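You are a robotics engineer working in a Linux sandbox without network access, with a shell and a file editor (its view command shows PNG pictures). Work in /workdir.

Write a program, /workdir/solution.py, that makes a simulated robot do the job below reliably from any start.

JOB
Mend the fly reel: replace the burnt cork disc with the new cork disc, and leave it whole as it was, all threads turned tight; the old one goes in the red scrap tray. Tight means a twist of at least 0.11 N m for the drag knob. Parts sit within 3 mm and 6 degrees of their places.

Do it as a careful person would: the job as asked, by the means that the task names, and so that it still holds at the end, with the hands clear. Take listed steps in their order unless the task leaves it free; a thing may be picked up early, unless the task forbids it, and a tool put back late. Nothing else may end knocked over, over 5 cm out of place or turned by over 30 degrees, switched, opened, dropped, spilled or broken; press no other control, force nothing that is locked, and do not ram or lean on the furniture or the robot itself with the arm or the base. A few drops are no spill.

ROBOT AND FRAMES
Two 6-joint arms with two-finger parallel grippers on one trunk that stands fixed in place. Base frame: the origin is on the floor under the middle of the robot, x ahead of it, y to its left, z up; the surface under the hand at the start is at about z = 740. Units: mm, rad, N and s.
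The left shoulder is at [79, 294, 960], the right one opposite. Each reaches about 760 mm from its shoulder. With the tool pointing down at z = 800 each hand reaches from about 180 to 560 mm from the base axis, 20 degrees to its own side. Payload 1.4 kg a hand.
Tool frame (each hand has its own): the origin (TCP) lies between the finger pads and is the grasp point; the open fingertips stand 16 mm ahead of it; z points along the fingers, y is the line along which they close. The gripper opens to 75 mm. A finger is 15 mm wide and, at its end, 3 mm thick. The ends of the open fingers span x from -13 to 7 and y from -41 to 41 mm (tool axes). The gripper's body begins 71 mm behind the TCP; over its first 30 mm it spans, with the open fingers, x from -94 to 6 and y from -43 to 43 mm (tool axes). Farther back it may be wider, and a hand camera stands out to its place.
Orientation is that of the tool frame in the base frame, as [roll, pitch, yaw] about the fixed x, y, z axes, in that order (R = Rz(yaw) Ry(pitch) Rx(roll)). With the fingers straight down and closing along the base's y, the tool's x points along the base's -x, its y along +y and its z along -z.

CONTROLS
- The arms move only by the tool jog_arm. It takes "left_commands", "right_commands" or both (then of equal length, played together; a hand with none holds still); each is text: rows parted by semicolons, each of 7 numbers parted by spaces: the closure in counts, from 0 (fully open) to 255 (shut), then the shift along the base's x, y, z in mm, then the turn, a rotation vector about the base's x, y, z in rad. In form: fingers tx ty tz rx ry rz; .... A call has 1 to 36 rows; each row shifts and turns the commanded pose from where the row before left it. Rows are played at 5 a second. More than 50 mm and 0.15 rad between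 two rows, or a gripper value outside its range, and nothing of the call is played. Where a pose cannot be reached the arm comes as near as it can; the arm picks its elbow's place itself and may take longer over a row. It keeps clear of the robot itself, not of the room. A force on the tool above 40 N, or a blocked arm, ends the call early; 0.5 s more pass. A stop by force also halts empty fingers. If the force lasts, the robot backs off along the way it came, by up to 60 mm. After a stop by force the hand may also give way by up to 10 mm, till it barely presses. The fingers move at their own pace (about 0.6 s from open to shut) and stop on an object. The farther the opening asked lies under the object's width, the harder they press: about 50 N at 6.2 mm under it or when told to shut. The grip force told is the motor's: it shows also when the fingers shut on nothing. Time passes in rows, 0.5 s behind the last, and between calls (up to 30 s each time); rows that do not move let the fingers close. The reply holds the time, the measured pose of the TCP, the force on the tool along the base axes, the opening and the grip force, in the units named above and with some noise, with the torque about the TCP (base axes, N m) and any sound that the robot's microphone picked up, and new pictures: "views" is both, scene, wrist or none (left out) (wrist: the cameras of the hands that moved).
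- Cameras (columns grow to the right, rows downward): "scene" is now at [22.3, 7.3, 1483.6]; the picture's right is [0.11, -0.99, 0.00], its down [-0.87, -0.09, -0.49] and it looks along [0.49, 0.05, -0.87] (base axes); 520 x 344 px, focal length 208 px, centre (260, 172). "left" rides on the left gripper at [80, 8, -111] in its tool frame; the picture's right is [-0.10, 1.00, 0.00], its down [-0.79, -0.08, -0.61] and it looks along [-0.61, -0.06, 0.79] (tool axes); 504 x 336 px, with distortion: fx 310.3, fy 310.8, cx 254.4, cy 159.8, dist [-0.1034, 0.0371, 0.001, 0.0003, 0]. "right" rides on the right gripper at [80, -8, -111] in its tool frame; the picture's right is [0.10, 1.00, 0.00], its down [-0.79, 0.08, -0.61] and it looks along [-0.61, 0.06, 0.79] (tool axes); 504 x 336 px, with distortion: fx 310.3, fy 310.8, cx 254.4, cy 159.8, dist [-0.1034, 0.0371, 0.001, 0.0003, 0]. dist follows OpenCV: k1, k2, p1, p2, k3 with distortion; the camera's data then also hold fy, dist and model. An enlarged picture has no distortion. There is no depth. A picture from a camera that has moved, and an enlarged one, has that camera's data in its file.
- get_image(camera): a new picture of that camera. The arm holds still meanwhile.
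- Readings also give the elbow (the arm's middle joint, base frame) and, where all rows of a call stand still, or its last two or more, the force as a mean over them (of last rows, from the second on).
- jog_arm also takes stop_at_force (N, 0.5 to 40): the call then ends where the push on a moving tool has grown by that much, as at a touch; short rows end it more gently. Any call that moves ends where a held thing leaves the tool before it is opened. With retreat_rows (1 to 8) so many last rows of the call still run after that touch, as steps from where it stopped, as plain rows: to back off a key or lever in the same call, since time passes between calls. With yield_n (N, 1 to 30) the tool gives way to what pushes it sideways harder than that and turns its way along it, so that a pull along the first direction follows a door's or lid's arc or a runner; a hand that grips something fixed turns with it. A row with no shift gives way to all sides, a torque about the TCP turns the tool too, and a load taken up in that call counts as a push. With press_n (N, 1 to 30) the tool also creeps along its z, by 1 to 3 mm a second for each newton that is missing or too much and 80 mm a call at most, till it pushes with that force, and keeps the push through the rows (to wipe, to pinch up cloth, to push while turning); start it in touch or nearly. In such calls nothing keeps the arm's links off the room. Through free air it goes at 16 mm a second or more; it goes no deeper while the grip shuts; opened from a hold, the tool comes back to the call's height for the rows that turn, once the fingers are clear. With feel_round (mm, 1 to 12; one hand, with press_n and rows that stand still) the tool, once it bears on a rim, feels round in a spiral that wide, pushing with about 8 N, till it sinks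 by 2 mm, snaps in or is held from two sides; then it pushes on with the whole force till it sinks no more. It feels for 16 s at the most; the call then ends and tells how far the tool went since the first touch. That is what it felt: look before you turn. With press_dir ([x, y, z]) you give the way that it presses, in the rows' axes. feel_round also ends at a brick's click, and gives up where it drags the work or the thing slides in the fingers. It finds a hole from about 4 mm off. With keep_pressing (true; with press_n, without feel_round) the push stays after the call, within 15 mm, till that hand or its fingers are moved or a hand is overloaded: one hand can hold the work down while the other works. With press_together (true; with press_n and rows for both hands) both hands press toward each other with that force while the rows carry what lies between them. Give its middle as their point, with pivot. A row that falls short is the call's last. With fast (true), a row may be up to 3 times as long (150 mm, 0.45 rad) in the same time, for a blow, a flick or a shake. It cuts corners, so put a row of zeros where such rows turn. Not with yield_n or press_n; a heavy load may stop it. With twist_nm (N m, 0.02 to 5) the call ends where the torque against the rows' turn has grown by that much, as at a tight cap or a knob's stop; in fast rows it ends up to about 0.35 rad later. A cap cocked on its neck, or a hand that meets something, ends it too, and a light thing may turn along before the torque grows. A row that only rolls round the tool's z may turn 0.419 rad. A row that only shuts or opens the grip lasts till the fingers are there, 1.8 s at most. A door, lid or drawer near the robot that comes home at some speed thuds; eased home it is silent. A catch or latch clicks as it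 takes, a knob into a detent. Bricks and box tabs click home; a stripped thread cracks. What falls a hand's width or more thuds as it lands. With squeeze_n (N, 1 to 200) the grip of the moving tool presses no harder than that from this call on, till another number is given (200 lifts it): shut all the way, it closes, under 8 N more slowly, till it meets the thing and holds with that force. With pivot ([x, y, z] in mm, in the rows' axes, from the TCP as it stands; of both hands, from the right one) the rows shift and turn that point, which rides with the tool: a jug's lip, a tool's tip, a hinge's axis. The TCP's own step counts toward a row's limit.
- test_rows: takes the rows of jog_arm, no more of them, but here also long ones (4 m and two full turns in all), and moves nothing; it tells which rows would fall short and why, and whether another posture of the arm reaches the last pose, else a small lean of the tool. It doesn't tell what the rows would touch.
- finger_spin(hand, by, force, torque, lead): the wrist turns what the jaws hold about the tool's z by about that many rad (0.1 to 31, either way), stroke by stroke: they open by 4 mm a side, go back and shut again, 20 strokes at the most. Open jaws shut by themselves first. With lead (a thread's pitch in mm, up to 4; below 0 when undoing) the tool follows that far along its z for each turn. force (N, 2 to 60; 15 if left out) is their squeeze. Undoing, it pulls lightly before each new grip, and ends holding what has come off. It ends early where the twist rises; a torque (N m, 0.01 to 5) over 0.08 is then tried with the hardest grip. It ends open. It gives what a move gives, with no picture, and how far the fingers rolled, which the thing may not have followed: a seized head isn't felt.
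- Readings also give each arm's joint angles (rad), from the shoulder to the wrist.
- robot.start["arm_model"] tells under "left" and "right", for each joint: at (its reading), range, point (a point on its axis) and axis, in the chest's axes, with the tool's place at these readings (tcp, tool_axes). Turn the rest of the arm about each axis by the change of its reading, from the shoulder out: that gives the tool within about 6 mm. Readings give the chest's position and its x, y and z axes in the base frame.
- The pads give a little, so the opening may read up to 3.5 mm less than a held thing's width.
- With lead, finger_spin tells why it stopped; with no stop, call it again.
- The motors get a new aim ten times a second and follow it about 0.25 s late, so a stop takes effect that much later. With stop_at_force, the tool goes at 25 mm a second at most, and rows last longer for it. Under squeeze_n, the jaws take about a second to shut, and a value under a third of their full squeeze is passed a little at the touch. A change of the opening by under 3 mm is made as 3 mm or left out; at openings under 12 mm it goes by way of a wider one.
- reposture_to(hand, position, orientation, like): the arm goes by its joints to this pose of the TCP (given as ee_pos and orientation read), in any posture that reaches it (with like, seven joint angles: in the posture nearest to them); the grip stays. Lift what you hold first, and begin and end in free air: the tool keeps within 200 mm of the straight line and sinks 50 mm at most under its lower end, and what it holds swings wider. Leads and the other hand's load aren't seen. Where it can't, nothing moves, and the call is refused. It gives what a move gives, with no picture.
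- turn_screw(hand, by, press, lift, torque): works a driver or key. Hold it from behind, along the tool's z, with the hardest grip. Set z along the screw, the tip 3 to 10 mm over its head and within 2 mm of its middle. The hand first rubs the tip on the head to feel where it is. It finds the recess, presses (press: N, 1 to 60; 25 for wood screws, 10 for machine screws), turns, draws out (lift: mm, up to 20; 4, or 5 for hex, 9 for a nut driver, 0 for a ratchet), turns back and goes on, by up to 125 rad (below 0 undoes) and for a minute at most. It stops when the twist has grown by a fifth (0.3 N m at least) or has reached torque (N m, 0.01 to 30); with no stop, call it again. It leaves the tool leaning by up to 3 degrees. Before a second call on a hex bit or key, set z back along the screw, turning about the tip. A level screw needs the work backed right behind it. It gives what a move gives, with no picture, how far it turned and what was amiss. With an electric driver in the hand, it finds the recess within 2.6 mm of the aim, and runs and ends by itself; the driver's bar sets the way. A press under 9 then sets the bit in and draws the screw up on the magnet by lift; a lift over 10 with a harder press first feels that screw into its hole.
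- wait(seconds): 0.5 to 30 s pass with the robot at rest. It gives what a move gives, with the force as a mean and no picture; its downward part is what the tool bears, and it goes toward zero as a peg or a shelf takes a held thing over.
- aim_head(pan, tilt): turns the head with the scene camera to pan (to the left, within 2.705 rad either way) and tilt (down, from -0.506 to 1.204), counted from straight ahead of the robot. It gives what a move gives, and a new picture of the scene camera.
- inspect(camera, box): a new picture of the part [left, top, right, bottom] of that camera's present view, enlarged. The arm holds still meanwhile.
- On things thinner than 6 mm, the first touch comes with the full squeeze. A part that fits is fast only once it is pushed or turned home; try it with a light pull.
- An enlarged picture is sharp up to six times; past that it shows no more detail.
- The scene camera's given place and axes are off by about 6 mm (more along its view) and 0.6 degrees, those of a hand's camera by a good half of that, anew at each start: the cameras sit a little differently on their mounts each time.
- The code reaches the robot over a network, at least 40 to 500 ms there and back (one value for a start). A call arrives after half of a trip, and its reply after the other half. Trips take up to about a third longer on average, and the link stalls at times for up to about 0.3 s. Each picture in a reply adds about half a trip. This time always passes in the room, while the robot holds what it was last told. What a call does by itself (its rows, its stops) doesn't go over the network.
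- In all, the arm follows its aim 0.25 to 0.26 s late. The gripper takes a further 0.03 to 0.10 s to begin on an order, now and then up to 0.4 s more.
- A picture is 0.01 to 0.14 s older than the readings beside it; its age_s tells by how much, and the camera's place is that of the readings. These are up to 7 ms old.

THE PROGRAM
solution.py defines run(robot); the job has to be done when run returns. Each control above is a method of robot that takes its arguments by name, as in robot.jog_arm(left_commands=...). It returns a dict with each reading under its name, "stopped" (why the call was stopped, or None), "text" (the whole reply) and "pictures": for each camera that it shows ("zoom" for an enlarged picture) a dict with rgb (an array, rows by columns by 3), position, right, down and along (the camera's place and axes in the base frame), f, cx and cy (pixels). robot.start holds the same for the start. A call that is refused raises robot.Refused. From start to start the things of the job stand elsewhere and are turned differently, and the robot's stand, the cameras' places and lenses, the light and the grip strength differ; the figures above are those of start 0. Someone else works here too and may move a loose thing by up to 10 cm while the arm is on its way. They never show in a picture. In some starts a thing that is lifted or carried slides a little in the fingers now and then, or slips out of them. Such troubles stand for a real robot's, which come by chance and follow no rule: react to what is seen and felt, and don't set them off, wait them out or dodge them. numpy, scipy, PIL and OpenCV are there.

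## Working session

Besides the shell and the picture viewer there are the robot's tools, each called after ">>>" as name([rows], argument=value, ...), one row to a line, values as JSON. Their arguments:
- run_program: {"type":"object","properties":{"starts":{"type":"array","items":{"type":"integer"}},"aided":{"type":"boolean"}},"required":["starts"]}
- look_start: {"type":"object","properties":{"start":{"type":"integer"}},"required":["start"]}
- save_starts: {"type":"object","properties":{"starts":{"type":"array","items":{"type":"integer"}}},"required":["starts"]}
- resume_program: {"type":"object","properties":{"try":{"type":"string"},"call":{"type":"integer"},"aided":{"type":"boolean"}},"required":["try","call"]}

Start 0 reads:
time_s: 0.0
left_ee_pos: [339.7, 198.0, 958.4]
left_orientation: [3.133, -0.016, -3.14]
left_ft_force: [-0.6, -0.7, -0.2]
left_torque: [0.03, 0.02, 0.01]
left_finger_gap: 75.1
left_gripper_force: 0.2
left_joint angles: [0.307, 0.276, 0.0, 1.599, 1.285, 1.574, 0.307]
left_elbow: [147.1, 271.8, 1214.1]
right_ee_pos: [265.7, -67.0, 986.1]
right_orientation: [3.138, 0.007, -3.136]
right_ft_force: [0.6, 0.5, 0.7]
right_torque: [0.0, 0.04, -0.01]
right_finger_gap: 75.1
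right_gripper_force: 0.0
right_joint angles: [0.752, 0.26, 0.0, 1.504, 1.37, 1.573, 0.749]
right_elbow: [123.9, -240.1, 1215.1]
chest position: [0.1, -0.2, 959.9]
chest axes: [[1.0, 0.0004, 0.0], [-0.0004, 1.0, 0.0], [0.0, 0.0, 1.0]]
head pan, tilt: [0.106, 1.059]
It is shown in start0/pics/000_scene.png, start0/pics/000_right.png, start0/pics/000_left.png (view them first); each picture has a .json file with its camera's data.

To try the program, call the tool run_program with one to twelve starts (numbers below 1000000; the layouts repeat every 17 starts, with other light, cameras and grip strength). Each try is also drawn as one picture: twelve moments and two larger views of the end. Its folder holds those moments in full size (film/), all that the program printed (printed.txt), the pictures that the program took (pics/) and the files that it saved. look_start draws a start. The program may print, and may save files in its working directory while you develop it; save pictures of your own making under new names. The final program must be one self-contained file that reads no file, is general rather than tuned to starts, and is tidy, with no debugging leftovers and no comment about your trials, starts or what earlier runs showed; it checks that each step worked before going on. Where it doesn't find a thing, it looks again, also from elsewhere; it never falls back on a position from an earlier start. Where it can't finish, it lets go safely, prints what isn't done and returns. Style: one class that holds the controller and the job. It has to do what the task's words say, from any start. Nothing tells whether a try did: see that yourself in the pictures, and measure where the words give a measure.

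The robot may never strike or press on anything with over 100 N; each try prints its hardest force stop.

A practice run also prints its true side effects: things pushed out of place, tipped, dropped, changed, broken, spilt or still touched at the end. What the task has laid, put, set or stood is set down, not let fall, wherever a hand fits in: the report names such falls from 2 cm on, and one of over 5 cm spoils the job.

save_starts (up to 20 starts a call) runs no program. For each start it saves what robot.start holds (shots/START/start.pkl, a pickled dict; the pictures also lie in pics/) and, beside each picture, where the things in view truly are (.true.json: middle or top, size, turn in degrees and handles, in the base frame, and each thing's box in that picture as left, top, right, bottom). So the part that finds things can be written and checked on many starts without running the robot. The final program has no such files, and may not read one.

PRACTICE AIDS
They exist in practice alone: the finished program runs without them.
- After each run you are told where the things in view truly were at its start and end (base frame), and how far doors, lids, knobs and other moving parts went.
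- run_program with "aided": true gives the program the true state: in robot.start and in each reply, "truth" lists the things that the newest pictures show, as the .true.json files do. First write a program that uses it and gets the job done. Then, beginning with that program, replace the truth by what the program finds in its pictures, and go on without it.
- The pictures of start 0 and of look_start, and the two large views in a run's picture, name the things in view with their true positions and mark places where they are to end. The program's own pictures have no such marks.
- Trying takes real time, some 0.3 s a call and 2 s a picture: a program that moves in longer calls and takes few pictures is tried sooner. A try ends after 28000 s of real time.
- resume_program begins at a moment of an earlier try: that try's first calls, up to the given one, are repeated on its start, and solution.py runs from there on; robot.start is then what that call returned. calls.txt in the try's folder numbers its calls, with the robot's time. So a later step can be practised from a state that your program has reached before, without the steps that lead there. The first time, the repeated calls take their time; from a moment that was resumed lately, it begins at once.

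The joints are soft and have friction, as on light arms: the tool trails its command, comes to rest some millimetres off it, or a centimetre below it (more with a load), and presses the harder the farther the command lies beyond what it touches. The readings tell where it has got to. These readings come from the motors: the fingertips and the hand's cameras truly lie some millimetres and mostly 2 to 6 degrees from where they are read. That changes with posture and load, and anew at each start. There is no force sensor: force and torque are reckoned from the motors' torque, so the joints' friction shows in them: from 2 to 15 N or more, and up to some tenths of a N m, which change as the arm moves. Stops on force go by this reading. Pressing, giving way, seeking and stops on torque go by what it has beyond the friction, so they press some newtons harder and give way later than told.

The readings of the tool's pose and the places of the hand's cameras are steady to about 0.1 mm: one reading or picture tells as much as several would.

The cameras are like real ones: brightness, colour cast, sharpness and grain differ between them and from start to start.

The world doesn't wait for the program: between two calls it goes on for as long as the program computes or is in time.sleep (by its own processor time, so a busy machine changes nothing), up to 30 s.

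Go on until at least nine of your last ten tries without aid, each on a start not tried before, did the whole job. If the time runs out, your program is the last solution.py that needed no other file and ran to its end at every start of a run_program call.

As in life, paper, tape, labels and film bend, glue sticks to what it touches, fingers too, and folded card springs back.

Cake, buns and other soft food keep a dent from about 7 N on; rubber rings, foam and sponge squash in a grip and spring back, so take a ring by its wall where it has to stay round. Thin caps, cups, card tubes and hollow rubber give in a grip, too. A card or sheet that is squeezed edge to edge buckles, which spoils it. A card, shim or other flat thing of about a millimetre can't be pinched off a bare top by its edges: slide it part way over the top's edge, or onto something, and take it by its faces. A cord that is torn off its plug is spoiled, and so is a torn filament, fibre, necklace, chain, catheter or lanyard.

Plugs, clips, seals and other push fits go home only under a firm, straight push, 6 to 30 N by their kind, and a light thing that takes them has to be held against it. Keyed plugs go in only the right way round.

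```bash
cd /workdir; ls -laR . | head -50; cat start0/pics/*.json; nproc; free -g; python3 --version; pip list 2>/dev/null
```

```text
.:
total 16
drwxr-xr-x  4 agent agent 4096 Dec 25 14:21 .
drwxr-xr-x 22 root  root  4096 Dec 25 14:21 ..
drwxr-xr-x  2 agent agent 4096 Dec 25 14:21 pics
drwxr-xr-x  3 agent agent 4096 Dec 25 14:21 start0

./pics:
total 8
drwxr-xr-x 2 agent agent 4096 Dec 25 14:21 .
drwxr-xr-x 4 agent agent 4096 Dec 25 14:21 ..

./start0:
total 12
drwxr-xr-x 3 agent agent 4096 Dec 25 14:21 .
drwxr-xr-x 4 agent agent 4096 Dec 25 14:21 ..
drwxr-xr-x 2 agent agent 4096 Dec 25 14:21 pics

./start0/pics:
total 752
drwxr-xr-x 2 agent agent   4096 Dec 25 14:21 .
drwxr-xr-x 3 agent agent   4096 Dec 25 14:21 ..
-rw-r--r-- 1 agent agent    273 Jan  1  1970 000_left.json
-rw-r--r-- 1 agent agent 247262 Jan  1  1970 000_left.png
-rw-r--r-- 1 agent agent    273 Jan  1  1970 000_right.json
-rw-r--r-- 1 agent agent 210869 Jan  1  1970 000_right.png
-rw-r--r-- 1 agent agent    191 Jan  1  1970 000_scene.json
-rw-r--r-- 1 agent agent 284803 Jan  1  1970 000_scene.png
{"position": [261.1, 205.0, 1070.5], "right": [0.0964, 0.9953, 0.0071], "down": [0.7957, -0.0814, 0.6002], "along": [0.598, -0.0522, -0.7998], "f": 310.3, "cx": 254.4, "cy": 159.8, "fy": 310.8, "dist": [-0.1034, 0.0371, 0.001, 0.0003, 0], "model": "radial", "age_s": 0.032}{"position": [184.3, -75.8, 1096.9], "right": [-0.1019, 0.9948, 0.0027], "down": [0.7817, 0.0784, 0.6187], "along": [0.6152, 0.0652, -0.7856], "f": 310.3, "cx": 254.4, "cy": 159.8, "fy": 310.8, "dist": [-0.1034, 0.0371, 0.001, 0.0003, 0], "model": "radial", "age_s": 0.036}{"position": [22.3, 7.3, 1483.6], "right": [0.1063, -0.9943, 0.0], "down": [-0.8674, -0.0928, -0.4889], "along": [0.4861, 0.052, -0.8724], "f": 207.7, "cx": 260.0, "cy": 172.0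, "age_s": 0.02}2
               total        used        free      shared  buff/cache   available
Mem:               3           0           3           0           0           3
Swap:              0           0           0
Python 3.13.15
```

View /workdir/start0/pics/000_scene.png

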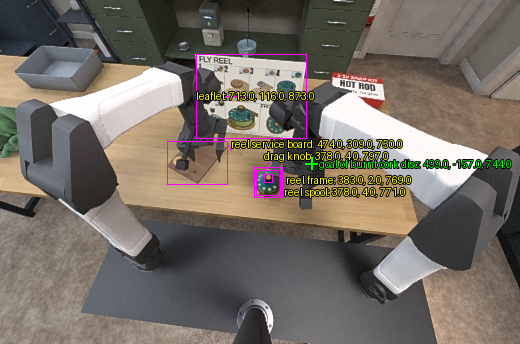

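View /workdir/start0/pics/000_right.png

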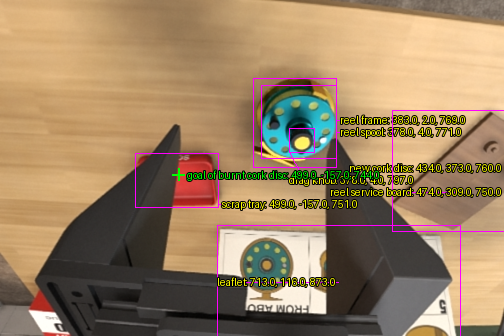

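View /workdir/start0/pics/000_left.png

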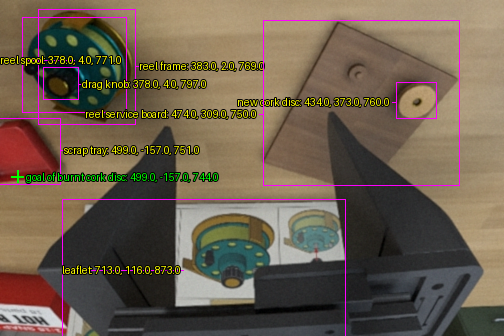

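>>> save_starts(starts=[0,1,2,3,4,5,6,7,8,9,10,11,12,13,14,15,16])

```text
shots/0: start.pkl, pics/000_scene.true.json, pics/000_right.true.json, pics/000_left.true.json
shots/1: start.pkl, pics/000_scene.true.json, pics/000_right.true.json, pics/000_left.true.json
shots/2: start.pkl, pics/000_scene.true.json, pics/000_right.true.json, pics/000_left.true.json
shots/3: start.pkl, pics/000_scene.true.json, pics/000_right.true.json, pics/000_left.true.json
shots/4: start.pkl, pics/000_scene.true.json, pics/000_right.true.json, pics/000_left.true.json
shots/5: start.pkl, pics/000_scene.true.json, pics/000_right.true.json, pics/000_left.true.json
shots/6: start.pkl, pics/000_scene.true.json, pics/000_right.true.json, pics/000_left.true.json
shots/7: start.pkl, pics/000_scene.true.json, pics/000_right.true.json, pics/000_left.true.json
shots/8: start.pkl, pics/000_scene.true.json, pics/000_right.true.json, pics/000_left.true.json
shots/9: start.pkl, pics/000_scene.true.json, pics/000_right.true.json, pics/000_left.true.json
shots/10: start.pkl, pics/000_scene.true.json, pics/000_right.true.json, pics/000_left.true.json
shots/11: start.pkl, pics/000_scene.true.json, pics/000_right.true.json, pics/000_left.true.json
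shots/12: start.pkl, pics/000_scene.true.json, pics/000_right.true.json, pics/000_left.true.json
shots/13: start.pkl, pics/000_scene.true.json, pics/000_right.true.json, pics/000_left.true.json
shots/14: start.pkl, pics/000_scene.true.json, pics/000_right.true.json, pics/000_left.true.json
shots/15: start.pkl, pics/000_scene.true.json, pics/000_right.true.json, pics/000_left.true.json
shots/16: start.pkl, pics/000_scene.true.json, pics/000_right.true.json, pics/000_left.true.json
```

```bash
cd /workdir; ls -R shots/0; for c in scene right left; do cat shots/0/pics/000_$c.true.json; echo; done; python3 -c "
import pickle
s=pickle.load(open('shots/0/start.pkl','rb'))
for k,v in s.items():
    if k=='pictures':
        for c,p in v.items(): print(c,{a:(b if a!='rgb' else b.shape) for a,b in p.items()})
    else: print(k,':',v)
import cv2,scipy,numpy,PIL
print(cv2.__version__,scipy.__version__,numpy.__version__,PIL.__version__)
"; python3 -c "import matplotlib; print(matplotlib.__version__)"
```

```text
shots/0:
pics
start.pkl

shots/0/pics:
000_left.json
000_left.png
000_left.true.json
000_right.json
000_right.png
000_right.true.json
000_scene.json
000_scene.png
000_scene.true.json
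{"time_s": 0.0, "things": [{"name": "reel frame", "centre": [383.0, 2.0, 769.0], "size": [104.0, 116.0, 58.0], "yaw": -111.0, "tilt": 0, "foot_top_z": [740.0, 798.0], "box": [254, 167, 282, 197]}, {"name": "new cork disc", "centre": [434.0, 373.0, 760.0], "size": [42.0, 42.0, 8.0], "yaw": -114.0, "tilt": 0, "foot_top_z": [756.0, 764.0]}, {"name": "reel spool", "centre": [378.0, 4.0, 771.0], "size": [92.0, 92.0, 44.0], "yaw": -111.0, "tilt": 0, "foot_top_z": [749.0, 793.0], "box": [256, 170, 280, 195]}, {"name": "drag knob", "centre": [378.0, 4.0, 797.0], "size": [28.0, 28.0, 18.0], "yaw": -111.0, "tilt": 0, "foot_top_z": [788.0, 806.0], "box": [264, 174, 272, 182]}, {"name": "red scrap tray", "top": [499.0, -157.0, 744.0], "size": [100.0, 80.0], "yaw": 96.0}, {"name": "reel service board", "centre": [474.0, 309.0, 750.0], "size": [160.0, 200.0, 21.0], "yaw": -114.0, "tilt": 0, "foot_top_z": [740.0, 761.0], "box": [167, 141, 227, 184]}, {"name": "scrap tray", "centre": [499.0, -157.0, 751.0], "size": [110.0, 90.0, 22.0], "yaw": -84.0, "tilt": 0, "foot_top_z": [740.0, 762.0]}, {"name": "leaflet", "centre": [713.0, 116.0, 873.0], "size": [420.0, 193.0, 265.0], "yaw": -90.0, "tilt": 0, "foot_top_z": [740.0, 1005.0], "box": [196, 54, 306, 138]}]}
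{"time_s": 0.0, "things": [{"name": "reel frame", "centre": [383.0, 2.0, 769.0], "size": [104.0, 116.0, 58.0], "yaw": -111.0, "tilt": 0, "foot_top_z": [740.0, 798.0], "box": [253, 78, 336, 167]}, {"name": "new cork disc", "centre": [434.0, 373.0, 760.0], "size": [42.0, 42.0, 8.0], "yaw": -114.0, "tilt": 0, "foot_top_z": [756.0, 764.0], "box": [508, 157, 527, 181]}, {"name": "reel spool", "centre": [378.0, 4.0, 771.0], "size": [92.0, 92.0, 44.0], "yaw": -111.0, "tilt": 0, "foot_top_z": [749.0, 793.0], "box": [261, 85, 336, 158]}, {"name": "drag knob", "centre": [378.0, 4.0, 797.0], "size": [28.0, 28.0, 18.0], "yaw": -111.0, "tilt": 0, "foot_top_z": [788.0, 806.0], "box": [289, 128, 314, 152]}, {"name": "red scrap tray", "top": [499.0, -157.0, 744.0], "size": [100.0, 80.0], "yaw": 96.0}, {"name": "reel service board", "centre": [474.0, 309.0, 750.0], "size": [160.0, 200.0, 21.0], "yaw": -114.0, "tilt": 0, "foot_top_z": [740.0, 761.0], "box": [392, 110, 526, 231]}, {"name": "scrap tray", "centre": [499.0, -157.0, 751.0], "size": [110.0, 90.0, 22.0], "yaw": -84.0, "tilt": 0, "foot_top_z": [740.0, 762.0], "box": [135, 153, 218, 207]}, {"name": "leaflet", "centre": [713.0, 116.0, 873.0], "size": [420.0, 193.0, 265.0], "yaw": -90.0, "tilt": 0, "foot_top_z": [740.0, 1005.0], "box": [217, 225, 460, 345]}]}
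{"time_s": 0.0, "things": [{"name": "reel frame", "centre": [383.0, 2.0, 769.0], "size": [104.0, 116.0, 58.0], "yaw": -111.0, "tilt": 0, "foot_top_z": [740.0, 798.0], "box": [38, 9, 135, 124]}, {"name": "new cork disc", "centre": [434.0, 373.0, 760.0], "size": [42.0, 42.0, 8.0], "yaw": -114.0, "tilt": 0, "foot_top_z": [756.0, 764.0], "box": [396, 82, 436, 118]}, {"name": "reel spool", "centre": [378.0, 4.0, 771.0], "size": [92.0, 92.0, 44.0], "yaw": -111.0, "tilt": 0, "foot_top_z": [749.0, 793.0], "box": [22, 17, 126, 112]}, {"name": "drag knob", "centre": [378.0, 4.0, 797.0], "size": [28.0, 28.0, 18.0], "yaw": -111.0, "tilt": 0, "foot_top_z": [788.0, 806.0], "box": [43, 67, 78, 99]}, {"name": "red scrap tray", "top": [499.0, -157.0, 744.0], "size": [100.0, 80.0], "yaw": 96.0}, {"name": "reel service board", "centre": [474.0, 309.0, 750.0], "size": [160.0, 200.0, 21.0], "yaw": -114.0, "tilt": 0, "foot_top_z": [740.0, 761.0], "box": [263, 20, 459, 185]}, {"name": "scrap tray", "centre": [499.0, -157.0, 751.0], "size": [110.0, 90.0, 22.0], "yaw": -84.0, "tilt": 0, "foot_top_z": [740.0, 762.0], "box": [-17, 118, 60, 184]}, {"name": "leaflet", "centre": [713.0, 116.0, 873.0], "size": [420.0, 193.0, 265.0], "yaw": -90.0, "tilt": 0, "foot_top_z": [740.0, 1005.0], "box": [62, 199, 345, 344]}]}
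stopped : None
text : time_s: 0.0
left_ee_pos: [339.7, 198.0, 958.4]
left_orientation: [3.133, -0.016, -3.14]
left_ft_force: [-0.6, -0.7, -0.2]
left_torque: [0.03, 0.02, 0.01]
left_finger_gap: 75.1
left_gripper_force: 0.2
left_joint angles: [0.307, 0.276, 0.0, 1.599, 1.285, 1.574, 0.307]
left_elbow: [147.1, 271.8, 1214.1]
right_ee_pos: [265.7, -67.0, 986.1]
right_orientation: [3.138, 0.007, -3.136]
right_ft_force: [0.6, 0.5, 0.7]
right_torque: [0.0, 0.04, -0.01]
right_finger_gap: 75.1
right_gripper_force: 0.0
right_joint angles: [0.752, 0.26, 0.0, 1.504, 1.37, 1.573, 0.749]
right_elbow: [123.9, -240.1, 1215.1]
chest position: [0.1, -0.2, 959.9]
chest axes: [[1.0, 0.0004, 0.0], [-0.0004, 1.0, 0.0], [0.0, 0.0, 1.0]]
head pan, tilt: [0.106, 1.059]
time_s : 0.0
left_ee_pos : [339.7, 198.0, 958.4]
left_orientation : [3.133, -0.016, -3.14]
left_ft_force : [-0.6, -0.7, -0.2]
left_torque : [0.03, 0.02, 0.01]
left_finger_gap : 75.1
left_gripper_force : 0.2
left_joint angles : [0.307, 0.276, 0.0, 1.599, 1.285, 1.574, 0.307]
left_elbow : [147.1, 271.8, 1214.1]
right_ee_pos : [265.7, -67.0, 986.1]
right_orientation : [3.138, 0.007, -3.136]
right_ft_force : [0.6, 0.5, 0.7]
right_torque : [0.0, 0.04, -0.01]
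right_finger_gap : 75.1
right_gripper_force : 0.0
right_joint angles : [0.752, 0.26, 0.0, 1.504, 1.37, 1.573, 0.749]
right_elbow : [123.9, -240.1, 1215.1]
chest position : [0.1, -0.2, 959.9]
chest axes : [[1.0, 0.0004, 0.0], [-0.0004, 1.0, 0.0], [0.0, 0.0, 1.0]]
head pan, tilt : [0.106, 1.059]
scene {'position': array([  22.3,    7.3, 1483.6]), 'right': array([ 0.1063, -0.9943,  0.    ]), 'down': array([-0.8674, -0.0928, -0.4889]), 'along': array([ 0.4861,  0.052 , -0.8724]), 'f': 207.7, 'cx': 260.0, 'cy': 172.0, 'age_s': 0.02, 'rgb': (344, 520, 3)}
right {'position': array([ 184.3,  -75.8, 1096.9]), 'right': array([-0.1019,  0.9948,  0.0027]), 'down': array([0.7817, 0.0784, 0.6187]), 'along': array([ 0.6152,  0.0652, -0.7856]), 'f': 310.3, 'cx': 254.4, 'cy': 159.8, 'fy': 310.8, 'dist': array([-0.1034,  0.0371,  0.001 ,  0.0003,  0.    ]), 'model': 'radial', 'age_s': 0.036, 'rgb': (336, 504, 3)}
left {'position': array([ 261.1,  205. , 1070.5]), 'right': array([0.0964, 0.9953, 0.0071]), 'down': array([ 0.7957, -0.0814,  0.6002]), 'along': array([ 0.598 , -0.0522, -0.7998]), 'f': 310.3, 'cx': 254.4, 'cy': 159.8, 'fy': 310.8, 'dist': array([-0.1034,  0.0371,  0.001 ,  0.0003,  0.    ]), 'model': 'radial', 'age_s': 0.032, 'rgb': (336, 504, 3)}
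arm_model : {'left': {'at': [0.30665, 0.27576, 0.0, 1.5989, 1.28369, 1.57411, 0.30735], 'range': [[-2.58309, 3.01942], [-1.53589, 2.05949], [0.0, 0.0], [0.03491, 3.05433], [-1.53589, 1.53589], [0.03491, 3.10669], [-2.05949, 2.05949]], 'point': [[60.0, 300.0, -40.9], [79.1, 293.9, 0.0], [79.1, 293.9, 0.0], [147.6, 272.2, 254.0], [387.6, 196.2, 238.0], [424.0, 184.7, 163.3], [385.9, 196.9, 128.7]], 'axis': [[0.0, 0.0, -1.0], [0.3019, 0.9533, 0.0], [0.0, 0.0, 0.0], [0.3019, 0.9533, 0.0], [0.3019, 0.9533, 0.0], [0.9532, -0.3018, -0.0169], [0.0151, -0.0082, 0.9999]], 'slides': [False, False, False, False, False, False, False], 'tcp': [339.9, 198.0, -1.6], 'tool_axes': [[-0.9999, -0.0007, 0.0151], [-0.0006, 1.0, 0.0082], [-0.0151, 0.0082, -0.9999]]}, 'right': {'at': [0.75189, 0.26023, 0.0, 1.50482, 1.36921, 1.57307, 0.74787], 'range': [[-2.58309, 3.01942], [-1.53589, 2.05949], [0.0, 0.0], [0.03491, 3.05433], [-1.53589, 1.53589], [0.03491, 3.10669], [-2.05949, 2.05949]], 'point': [[60.0, -300.0, -40.9], [74.6, -286.3, 0.0], [74.6, -286.3, 0.0], [124.2, -239.9, 255.1], [308.3, -67.8, 266.7], [337.5, -40.5, 193.0], [308.9, -67.3, 157.4]], 'axis': [[0.0, 0.0, 1.0], [-0.683, 0.7304, 0.0], [0.0, 0.0, 0.0], [-0.683, 0.7304, 0.0], [-0.683, 0.7304, 0.0], [-0.7304, -0.683, -0.0072], [0.0067, 0.0033, -1.0]], 'slides': [False, False, False, False, False, False, False], 'tcp': [265.8, -67.1, 26.1], 'tool_axes': [[-1.0, -0.004, -0.0068], [-0.004, 1.0, 0.0033], [0.0067, 0.0033, -1.0]]}}
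4.12.0 1.16.1 2.3.5 12.3.0Traceback (most recent call last):
  File "<string>", line 1, in <module>
    import matplotlib; print(matplotlib.__version__)
    ^^^^^^^^^^^^^^^^^
ModuleNotFoundError: No module named 'matplotlib'
```

```bash
cd /workdir; python3 -c "
import json,pickle
for s in range(17):
    d={}
    for c in ['scene','right','left']:
        for t in json.load(open(f'shots/{s}/pics/000_{c}.true.json'))['things']: d[t['name']]=t
    st=pickle.load(open(f'shots/{s}/start.pkl','rb'))
    print(s, st['left_ee_pos'],st['right_ee_pos'],st['head pan, tilt'], st['chest position'])
    for n,t in d.items():
        print('    ',n,t.get('centre',t.get('top')),t['size'],t['yaw'],t.get('foot_top_z'))
"
python3 -c "
from PIL import Image
im=Image.new('RGB',(520*3,344*3))
for s in range(9):
    im.paste(Image.open(f'/workdir/shots/{s}/pics/000_scene.png'),(520*(s%3),344*(s//3)))
im.save('/tmp/a.png')
im=Image.new('RGB',(520*3,344*3))
for s in range(9,17):
    im.paste(Image.open(f'/workdir/shots/{s}/pics/000_scene.png'),(520*((s-9)%3),344*((s-9)//3)))
im.save('/tmp/b.png')
"
```

```text
0 [339.7, 198.0, 958.4] [265.7, -67.0, 986.1] [0.106, 1.059] [0.1, -0.2, 959.9]
     reel frame [383.0, 2.0, 769.0] [104.0, 116.0, 58.0] -111.0 [740.0, 798.0]
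     new cork disc [434.0, 373.0, 760.0] [42.0, 42.0, 8.0] -114.0 [756.0, 764.0]
     reel spool [378.0, 4.0, 771.0] [92.0, 92.0, 44.0] -111.0 [749.0, 793.0]
     drag knob [378.0, 4.0, 797.0] [28.0, 28.0, 18.0] -111.0 [788.0, 806.0]
     red scrap tray [499.0, -157.0, 744.0] [100.0, 80.0] 96.0 None
     reel service board [474.0, 309.0, 750.0] [160.0, 200.0, 21.0] -114.0 [740.0, 761.0]
     scrap tray [499.0, -157.0, 751.0] [110.0, 90.0, 22.0] -84.0 [740.0, 762.0]
     leaflet [713.0, 116.0, 873.0] [420.0, 193.0, 265.0] -90.0 [740.0, 1005.0]
1 [293.6, 357.6, 959.3] [270.5, 34.8, 957.9] [0.243, 1.052] [0.2, 0.1, 959.9]
     reel frame [327.0, 176.0, 769.0] [104.0, 116.0, 58.0] -128.0 [740.0, 798.0]
     new cork disc [363.0, 416.0, 760.0] [42.0, 42.0, 8.0] -84.0 [756.0, 764.0]
     reel spool [323.0, 180.0, 771.0] [92.0, 92.0, 44.0] -128.0 [749.0, 793.0]
     drag knob [323.0, 180.0, 797.0] [28.0, 28.0, 18.0] -128.0 [788.0, 806.0]
     red scrap tray [418.0, -146.0, 744.0] [100.0, 80.0] 107.0 None
     reel service board [429.0, 381.0, 750.0] [160.0, 200.0, 21.0] -84.0 [740.0, 761.0]
     scrap tray [418.0, -146.0, 751.0] [110.0, 90.0, 22.0] -73.0 [740.0, 762.0]
     leaflet [667.0, 137.0, 873.0] [420.0, 193.0, 265.0] -88.0 [740.0, 1005.0]
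2 [253.0, 99.9, 1013.2] [309.7, -122.5, 1003.3] [0.042, 1.031] [0.1, -0.1, 960.1]
     reel frame [319.0, 22.0, 769.0] [104.0, 116.0, 58.0] -101.0 [740.0, 798.0]
     new cork disc [274.0, 244.0, 760.0] [42.0, 42.0, 8.0] -59.0 [756.0, 764.0]
     reel spool [314.0, 23.0, 771.0] [92.0, 92.0, 44.0] -101.0 [749.0, 793.0]
     drag knob [314.0, 23.0, 797.0] [28.0, 28.0, 18.0] -101.0 [788.0, 806.0]
     red scrap tray [405.0, -223.0, 744.0] [100.0, 80.0] 77.0 None
     scrap tray [405.0, -223.0, 751.0] [110.0, 90.0, 22.0] -103.0 [740.0, 762.0]
     reel service board [349.0, 240.0, 750.0] [160.0, 200.0, 21.0] -59.0 [740.0, 761.0]
     leaflet [593.0, 2.0, 873.0] [420.0, 193.0, 265.0] -89.0 [740.0, 1005.0]
3 [301.0, 144.8, 1023.9] [304.1, -132.3, 959.1] [0.117, 1.121] [0.0, 0.2, 959.9]
     reel frame [331.0, -1.0, 769.0] [104.0, 116.0, 58.0] -62.0 [740.0, 798.0]
     new cork disc [348.0, 362.0, 760.0] [42.0, 42.0, 8.0] -104.0 [756.0, 764.0]
     reel spool [325.0, -4.0, 771.0] [92.0, 92.0, 44.0] -62.0 [749.0, 793.0]
     drag knob [325.0, -4.0, 797.0] [28.0, 28.0, 18.0] -62.0 [788.0, 806.0]
     red scrap tray [464.0, -193.0, 744.0] [100.0, 80.0] 116.0 None
     scrap tray [464.0, -193.0, 751.0] [110.0, 90.0, 22.0] -64.0 [740.0, 762.0]
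     reel service board [398.0, 306.0, 750.0] [160.0, 200.0, 21.0] -104.0 [740.0, 761.0]
     leaflet [670.0, 26.0, 873.0] [420.0, 193.0, 265.0] -95.0 [740.0, 1005.0]
4 [320.8, 235.3, 955.4] [270.2, -37.0, 959.0] [-0.15, 1.03] [-0.0, 0.1, 959.9]
     reel frame [349.0, 56.0, 769.0] [104.0, 116.0, 58.0] -122.0 [740.0, 798.0]
     new cork disc [354.0, 342.0, 760.0] [42.0, 42.0, 8.0] -102.0 [756.0, 764.0]
     reel spool [344.0, 60.0, 771.0] [92.0, 92.0, 44.0] -122.0 [749.0, 793.0]
     drag knob [344.0, 60.0, 797.0] [28.0, 28.0, 18.0] -122.0 [788.0, 806.0]
     red scrap tray [416.0, -191.0, 744.0] [100.0, 80.0] 117.0 None
     reel service board [406.0, 288.0, 750.0] [160.0, 200.0, 21.0] -102.0 [740.0, 761.0]
     scrap tray [416.0, -191.0, 751.0] [110.0, 90.0, 22.0] -63.0 [740.0, 762.0]
     leaflet [662.0, 95.0, 873.0] [420.0, 193.0, 265.0] -96.0 [740.0, 1005.0]
5 [267.4, 56.9, 997.6] [318.4, -233.2, 1026.3] [-0.03, 1.035] [0.0, 0.0, 960.0]
     reel frame [450.0, -130.0, 769.0] [104.0, 116.0, 58.0] -60.0 [740.0, 798.0]
     new cork disc [386.0, 196.0, 760.0] [42.0, 42.0, 8.0] -93.0 [756.0, 764.0]
     reel spool [445.0, -133.0, 771.0] [92.0, 92.0, 44.0] -60.0 [749.0, 793.0]
     drag knob [445.0, -133.0, 797.0] [28.0, 28.0, 18.0] -60.0 [788.0, 806.0]
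     red scrap tray [446.0, -297.0, 744.0] [100.0, 80.0] 87.0 None
     scrap tray [446.0, -297.0, 751.0] [110.0, 90.0, 22.0] -93.0 [740.0, 762.0]
     reel service board [445.0, 151.0, 750.0] [160.0, 200.0, 21.0] -93.0 [740.0, 761.0]
6 [336.6, 207.8, 959.0] [259.0, -88.1, 1018.9] [0.11, 1.094] [0.2, 0.0, 960.1]
     reel frame [385.0, 24.0, 769.0] [104.0, 116.0, 58.0] -97.0 [740.0, 798.0]
     new cork disc [318.0, 286.0, 760.0] [42.0, 42.0, 8.0] -85.0 [756.0, 764.0]
     reel spool [379.0, 25.0, 771.0] [92.0, 92.0, 44.0] -97.0 [749.0, 793.0]
     drag knob [379.0, 25.0, 797.0] [28.0, 28.0, 18.0] -97.0 [788.0, 806.0]
     red scrap tray [432.0, -200.0, 744.0] [100.0, 80.0] 88.0 None
     reel service board [383.0, 249.0, 750.0] [160.0, 200.0, 21.0] -85.0 [740.0, 761.0]
     scrap tray [432.0, -200.0, 751.0] [110.0, 90.0, 22.0] -92.0 [740.0, 762.0]
     leaflet [619.0, -8.0, 873.0] [420.0, 193.0, 265.0] -92.0 [740.0, 1005.0]
7 [257.5, 88.8, 1016.1] [335.6, -206.5, 959.2] [0.049, 1.052] [0.1, 0.2, 960.0]
     reel frame [438.0, -51.0, 769.0] [104.0, 116.0, 58.0] -82.0 [740.0, 798.0]
     new cork disc [406.0, 234.0, 760.0] [42.0, 42.0, 8.0] -70.0 [756.0, 764.0]
     reel spool [432.0, -52.0, 771.0] [92.0, 92.0, 44.0] -82.0 [749.0, 793.0]
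     drag knob [432.0, -52.0, 797.0] [28.0, 28.0, 18.0] -82.0 [788.0, 806.0]
     red scrap tray [458.0, -217.0, 744.0] [100.0, 80.0] 98.0 None
     scrap tray [458.0, -217.0, 751.0] [110.0, 90.0, 22.0] -82.0 [740.0, 762.0]
     reel service board [479.0, 216.0, 750.0] [160.0, 200.0, 21.0] -70.0 [740.0, 761.0]
     leaflet [719.0, -53.0, 873.0] [420.0, 193.0, 265.0] -90.0 [740.0, 1005.0]
8 [307.7, 247.5, 988.4] [321.3, -88.1, 958.9] [0.243, 1.047] [0.1, 0.2, 960.1]
     reel frame [443.0, 84.0, 769.0] [104.0, 116.0, 58.0] -125.0 [740.0, 798.0]
     new cork disc [421.0, 332.0, 760.0] [42.0, 42.0, 8.0] -84.0 [756.0, 764.0]
     reel spool [438.0, 87.0, 771.0] [92.0, 92.0, 44.0] -125.0 [749.0, 793.0]
     drag knob [438.0, 87.0, 797.0] [28.0, 28.0, 18.0] -125.0 [788.0, 806.0]
     red scrap tray [514.0, -221.0, 744.0] [100.0, 80.0] 94.0 None
     reel service board [487.0, 297.0, 750.0] [160.0, 200.0, 21.0] -84.0 [740.0, 761.0]
     scrap tray [514.0, -221.0, 751.0] [110.0, 90.0, 22.0] -86.0 [740.0, 762.0]
9 [340.5, 199.1, 959.3] [260.4, -79.9, 991.1] [-0.052, 1.021] [-0.0, -0.2, 960.0]
     reel frame [321.0, 7.0, 769.0] [104.0, 116.0, 58.0] -74.0 [740.0, 798.0]
     new cork disc [358.0, 289.0, 760.0] [42.0, 42.0, 8.0] -79.0 [756.0, 764.0]
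     reel spool [315.0, 6.0, 771.0] [92.0, 92.0, 44.0] -74.0 [749.0, 793.0]
     drag knob [315.0, 6.0, 797.0] [28.0, 28.0, 18.0] -74.0 [788.0, 806.0]
     reel service board [427.0, 260.0, 750.0] [160.0, 200.0, 21.0] -79.0 [740.0, 761.0]
     scrap tray [413.0, -186.0, 751.0] [110.0, 90.0, 22.0] -65.0 [740.0, 762.0]
     leaflet [666.0, 14.0, 873.0] [420.0, 193.0, 265.0] -88.0 [740.0, 1005.0]
10 [265.4, 61.9, 959.7] [292.6, -161.3, 1014.0] [0.099, 1.037] [0.1, 0.0, 959.9]
     reel frame [459.0, -54.0, 769.0] [104.0, 116.0, 58.0] -109.0 [740.0, 798.0]
     new cork disc [361.0, 289.0, 760.0] [42.0, 42.0, 8.0] -99.0 [756.0, 764.0]
     reel spool [453.0, -52.0, 771.0] [92.0, 92.0, 44.0] -109.0 [749.0, 793.0]
     drag knob [453.0, -52.0, 797.0] [28.0, 28.0, 18.0] -109.0 [788.0, 806.0]
     red scrap tray [474.0, -254.0, 744.0] [100.0, 80.0] 117.0 None
     reel service board [416.0, 238.0, 750.0] [160.0, 200.0, 21.0] -99.0 [740.0, 761.0]
     scrap tray [474.0, -254.0, 751.0] [110.0, 90.0, 22.0] -63.0 [740.0, 762.0]
     leaflet [661.0, -51.0, 873.0] [420.0, 193.0, 265.0] -90.0 [740.0, 1005.0]
11 [313.8, 114.0, 959.4] [332.7, -212.2, 959.3] [-0.108, 1.03] [0.0, 0.2, 960.0]
     reel frame [343.0, -14.0, 769.0] [104.0, 116.0, 58.0] -116.0 [740.0, 798.0]
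     new cork disc [355.0, 231.0, 760.0] [42.0, 42.0, 8.0] -92.0 [756.0, 764.0]
     reel spool [338.0, -12.0, 771.0] [92.0, 92.0, 44.0] -116.0 [749.0, 793.0]
     drag knob [338.0, -12.0, 797.0] [28.0, 28.0, 18.0] -116.0 [788.0, 806.0]
     red scrap tray [453.0, -364.0, 744.0] [100.0, 80.0] 59.0 None
     reel service board [415.0, 187.0, 750.0] [160.0, 200.0, 21.0] -92.0 [740.0, 761.0]
     scrap tray [453.0, -364.0, 751.0] [110.0, 90.0, 22.0] -121.0 [740.0, 762.0]
     leaflet [671.0, -43.0, 873.0] [420.0, 193.0, 265.0] -83.0 [740.0, 1005.0]
12 [270.5, 37.5, 959.5] [283.5, -175.8, 1005.3] [-0.284, 1.073] [0.1, 0.0, 960.0]
     reel frame [383.0, -69.0, 769.0] [104.0, 116.0, 58.0] -96.0 [740.0, 798.0]
     new cork disc [370.0, 172.0, 760.0] [42.0, 42.0, 8.0] -101.0 [756.0, 764.0]
     reel spool [377.0, -69.0, 771.0] [92.0, 92.0, 44.0] -96.0 [749.0, 793.0]
     drag knob [377.0, -69.0, 797.0] [28.0, 28.0, 18.0] -96.0 [788.0, 806.0]
     red scrap tray [482.0, -337.0, 744.0] [100.0, 80.0] 99.0 None
     reel service board [423.0, 119.0, 750.0] [160.0, 200.0, 21.0] -101.0 [740.0, 761.0]
     scrap tray [482.0, -337.0, 751.0] [110.0, 90.0, 22.0] -81.0 [740.0, 762.0]
13 [319.0, 102.6, 959.1] [334.3, -208.8, 959.2] [-0.087, 1.051] [0.1, -0.1, 959.8]
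     reel frame [417.0, -59.0, 769.0] [104.0, 116.0, 58.0] -101.0 [740.0, 798.0]
     new cork disc [408.0, 263.0, 760.0] [42.0, 42.0, 8.0] -90.0 [756.0, 764.0]
     reel spool [412.0, -58.0, 771.0] [92.0, 92.0, 44.0] -101.0 [749.0, 793.0]
     drag knob [412.0, -58.0, 797.0] [28.0, 28.0, 18.0] -101.0 [788.0, 806.0]
     red scrap tray [506.0, -217.0, 744.0] [100.0, 80.0] 110.0 None
     scrap tray [506.0, -217.0, 751.0] [110.0, 90.0, 22.0] -70.0 [740.0, 762.0]
     reel service board [470.0, 220.0, 750.0] [160.0, 200.0, 21.0] -90.0 [740.0, 761.0]
     leaflet [707.0, -62.0, 873.0] [420.0, 193.0, 265.0] -88.0 [740.0, 1005.0]
14 [317.6, 103.6, 959.2] [358.0, -286.1, 959.1] [0.063, 1.14] [0.1, 0.1, 960.0]
     reel frame [353.0, -81.0, 769.0] [104.0, 116.0, 58.0] -43.0 [740.0, 798.0]
     new cork disc [347.0, 258.0, 760.0] [42.0, 42.0, 8.0] -76.0 [756.0, 764.0]
     reel spool [349.0, -86.0, 771.0] [92.0, 92.0, 44.0] -43.0 [749.0, 793.0]
     drag knob [349.0, -86.0, 797.0] [28.0, 28.0, 18.0] -43.0 [788.0, 806.0]
     red scrap tray [465.0, -281.0, 744.0] [100.0, 80.0] 88.0 None
     scrap tray [465.0, -281.0, 751.0] [110.0, 90.0, 22.0] -92.0 [740.0, 762.0]
     reel service board [418.0, 232.0, 750.0] [160.0, 200.0, 21.0] -76.0 [740.0, 761.0]
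     leaflet [666.0, -29.0, 873.0] [420.0, 193.0, 265.0] -96.0 [740.0, 1005.0]
15 [272.2, 20.7, 959.8] [330.0, -216.4, 959.2] [0.098, 1.038] [0.1, 0.2, 960.0]
     reel frame [347.0, -108.0, 769.0] [104.0, 116.0, 58.0] -97.0 [740.0, 798.0]
     new cork disc [399.0, 263.0, 760.0] [42.0, 42.0, 8.0] -90.0 [756.0, 764.0]
     reel spool [341.0, -108.0, 771.0] [92.0, 92.0, 44.0] -97.0 [749.0, 793.0]
     drag knob [341.0, -108.0, 797.0] [28.0, 28.0, 18.0] -97.0 [788.0, 806.0]
     red scrap tray [495.0, -320.0, 744.0] [100.0, 80.0] 54.0 None
     scrap tray [495.0, -320.0, 751.0] [110.0, 90.0, 22.0] -126.0 [740.0, 762.0]
     reel service board [461.0, 221.0, 750.0] [160.0, 200.0, 21.0] -90.0 [740.0, 761.0]
16 [313.4, 240.1, 983.7] [265.3, -59.7, 959.0] [0.323, 1.037] [0.1, -0.0, 960.0]
     reel frame [480.0, 82.0, 769.0] [104.0, 116.0, 58.0] -85.0 [740.0, 798.0]
     new cork disc [387.0, 427.0, 760.0] [42.0, 42.0, 8.0] -106.0 [756.0, 764.0]
     reel spool [474.0, 82.0, 771.0] [92.0, 92.0, 44.0] -85.0 [749.0, 793.0]
     drag knob [474.0, 82.0, 797.0] [28.0, 28.0, 18.0] -85.0 [788.0, 806.0]
     red scrap tray [509.0, -133.0, 744.0] [100.0, 80.0] 91.0 None
     reel service board [435.0, 369.0, 750.0] [160.0, 200.0, 21.0] -106.0 [740.0, 761.0]
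     scrap tray [509.0, -133.0, 751.0] [110.0, 90.0, 22.0] -89.0 [740.0, 762.0]
```

View /tmp/a.png

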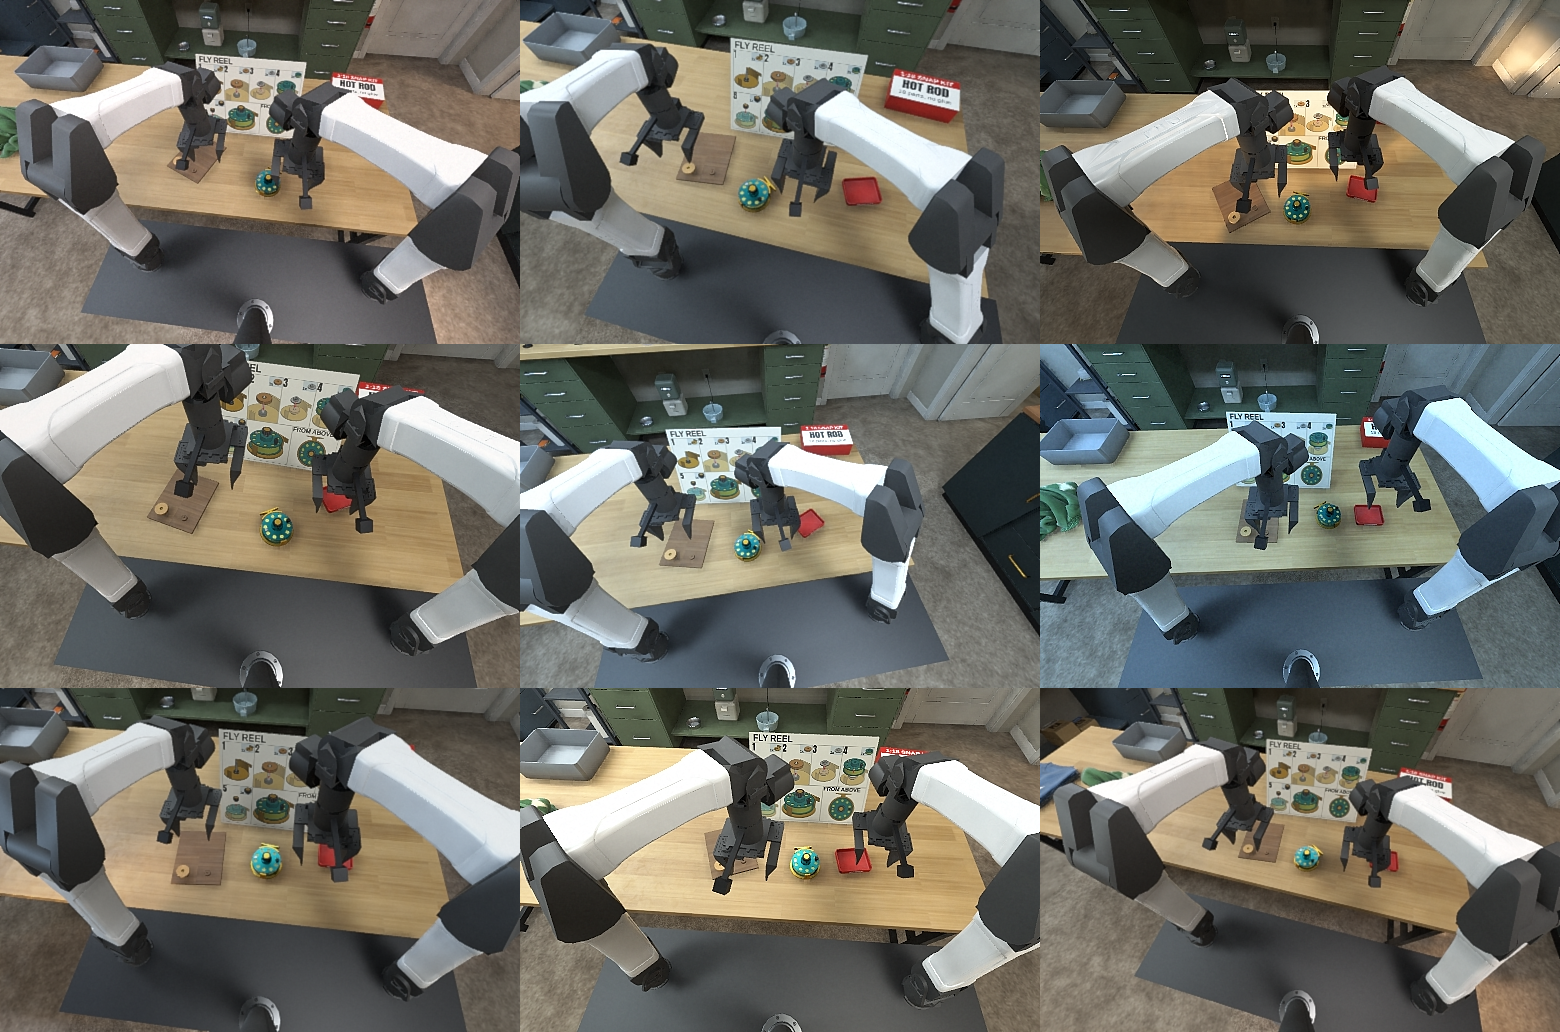

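View /tmp/b.png

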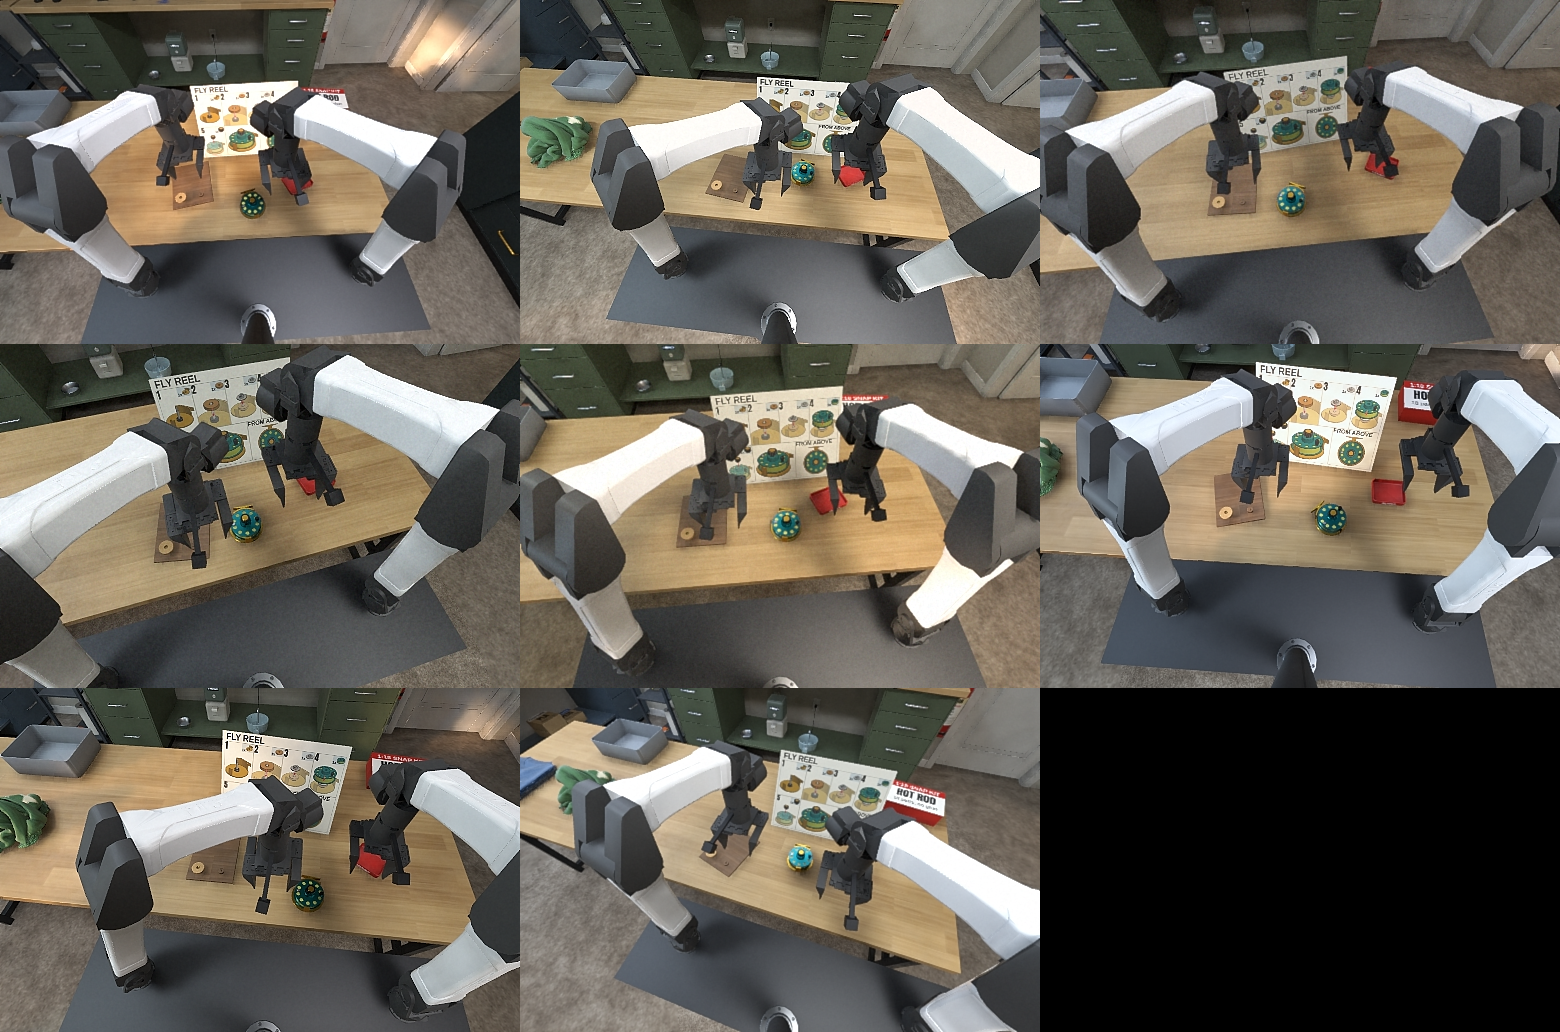

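```bash
cd /workdir; cat > solution.py <<'E'
import numpy as np
from PIL import Image
def rows(d,n,g=0,r=(0,0,0)):
    return ';'.join(f"{g} {d[0]/n:.3f} {d[1]/n:.3f} {d[2]/n:.3f} {r[0]/n:.4f} {r[1]/n:.4f} {r[2]/n:.4f}" for _ in range(n))
def proj(p,X):
    d=np.array(X)-p['position']
    return p['cx']+p['f']*d@p['right']/(d@p['along']), p['cy']+p['f']*d@p['down']/(d@p['along'])
def run(robot):
    s=robot.start
    l=np.array(s['left_ee_pos']); r=np.array(s['right_ee_pos'])
    o=robot.jog_arm(left_commands=rows(np.array([250,560,1000])-l,12),right_commands=rows(np.array([250,-450,1000])-r,12),views='both')
    print(o['text'])
    print(o.keys())
    p=o['pictures']['scene']
    for box in ([190,48,312,142],[190,50,255,100],[245,52,312,104],[192,92,255,140],[245,95,312,142]):
        z=robot.inspect(camera='scene',box=box)
        print(z['text'],{a:(b if a!='rgb' else b.shape) for a,b in z['pictures']['zoom'].items()})
    for X,h in (([378,4,770],22),([474,309,750],40),([499,-157,750],25)):
        u,v=proj(p,X)
        z=robot.inspect(camera='scene',box=[int(u-h*1.5),int(v-h),int(u+h*1.5),int(v+h)])
        print(z['text'],{a:(b if a!='rgb' else b.shape) for a,b in z['pictures']['zoom'].items()})
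E
```

```text
(no output)
```

>>> run_program(starts=[0], aided=true)

```text
start 0: the program ran to its end; ended at 5 s after 9 calls; force stops 0; side effects: none; picture: runs/002_start0/film.png
truly, at the start (base frame, mm): reel frame middle [383.0, 2.0, 769.0], turned -111.0 degrees; new cork disc middle [434.0, 373.0, 760.0], turned -114.0 degrees; reel spool middle [378.0, 4.0, 771.0], turned -111.0 degrees; drag knob middle [378.0, 4.0, 797.0], turned -111.0 degrees; red scrap tray top [499.0, -157.0, 744.0], turned 96.0 degrees; reel service board middle [474.0, 309.0, 750.0], turned -114.0 degrees; scrap tray middle [499.0, -157.0, 751.0], turned -84.0 degrees; leaflet middle [713.0, 116.0, 873.0], turned -90.0 degrees
truly, at the end (base frame, mm): reel frame middle [383.0, 2.0, 769.0], turned -111.0 degrees; new cork disc middle [434.0, 373.0, 760.0], turned -114.0 degrees; reel spool middle [378.0, 4.0, 771.0], turned -111.0 degrees; drag knob middle [378.0, 4.0, 797.0], turned -111.0 degrees; red scrap tray top [499.0, -157.0, 744.0], turned 96.0 degrees; reel service board middle [474.0, 309.0, 750.0], turned -114.0 degrees
 z of", 'chest position', 'chest axes', 'head pan, tilt', 'truth', 'pictures'])
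3.66 times; it has an f, cx and cy of its own {'position': array([  22.3,    7.3, 1483.6]), 'right': array([ 0.1059, -0.9944,  0.    ]), 'down': array([-0.8674, -0.0924, -0.4889]), 'along': array([ 0.4861,  0.0518, -0.8723]), 'f': 760.1, 'cx': 292.9, 'cy': 453.8, 'age_s': 0.05, 'rgb': (344, 520, 3)}
6.88 times; it has an f, cx and cy of its own {'position': array([  22.3,    7.3, 1483.6]), 'right': array([ 0.1059, -0.9944,  0.    ]), 'down': array([-0.8674, -0.0924, -0.4889]), 'along': array([ 0.4861,  0.0518, -0.8724]), 'f': 1429.0, 'cx': 518.0, 'cy': 839.4, 'age_s': 0.031, 'rgb': (344, 520, 3)}
6.62 times; it has an f, cx and cy of its own {'position': array([  22.3,    7.3, 1483.6]), 'right': array([ 0.1059, -0.9944,  0.    ]), 'down': array([-0.8674, -0.0924, -0.4889]), 'along': array([ 0.4861,  0.0518, -0.8724]), 'f': 1374.1, 'cx': 137.6, 'cy': 793.8, 'age_s': 0.034, 'rgb': (344, 520, 3)}
7.17 times; it has an f, cx and cy of its own {'position': array([  22.3,    7.3, 1483.6]), 'right': array([ 0.1059, -0.9944,  0.    ]), 'down': array([-0.8674, -0.0924, -0.4889]), 'along': array([ 0.4861,  0.0518, -0.8724]), 'f': 1488.6, 'cx': 521.6, 'cy': 573.3, 'age_s': 0.048, 'rgb': (344, 520, 3)}
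7.32 times; it has an f, cx and cy of its own {'position': array([  22.3,    7.3, 1483.6]), 'right': array([ 0.1059, -0.9944,  0.    ]), 'down': array([-0.8674, -0.0924, -0.4889]), 'along': array([ 0.4861,  0.0518, -0.8724]), 'f': 1520.3, 'cx': 124.6, 'cy': 563.6, 'age_s': 0.052, 'rgb': (344, 520, 3)}
7.82 times; it has an f, cx and cy of its own {'position': array([  22.3,    7.3, 1483.6]), 'right': array([ 0.1059, -0.9944,  0.    ]), 'down': array([-0.8674, -0.0924, -0.4889]), 'along': array([ 0.4861,  0.0518, -0.8724]), 'f': 1623.9, 'cx': 181.8, 'cy': 93.8, 'age_s': 0.045, 'rgb': (344, 520, 3)}
4.30 times; it has an f, cx and cy of its own {'position': array([  22.3,    7.3, 1483.6]), 'right': array([ 0.1059, -0.9944,  0.    ]), 'down': array([-0.8674, -0.0924, -0.4889]), 'along': array([ 0.4861,  0.0518, -0.8724]), 'f': 893.2, 'cx': 518.0, 'cy': 236.5, 'age_s': 0.026, 'rgb': (344, 520, 3)}
6.88 times; it has an f, cx and cy of its own {'position': array([  22.3,    7.3, 1483.6]), 'right': array([ 0.1059, -0.9944,  0.    ]), 'down': array([-0.8674, -0.0924, -0.4889]), 'along': array([ 0.4861,  0.0518, -0.8724]), 'f': 1429.0, 'cx': -87.4, 'cy': 240.8, 'age_s': 0.039, 'rgb': (344, 520, 3)}
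```

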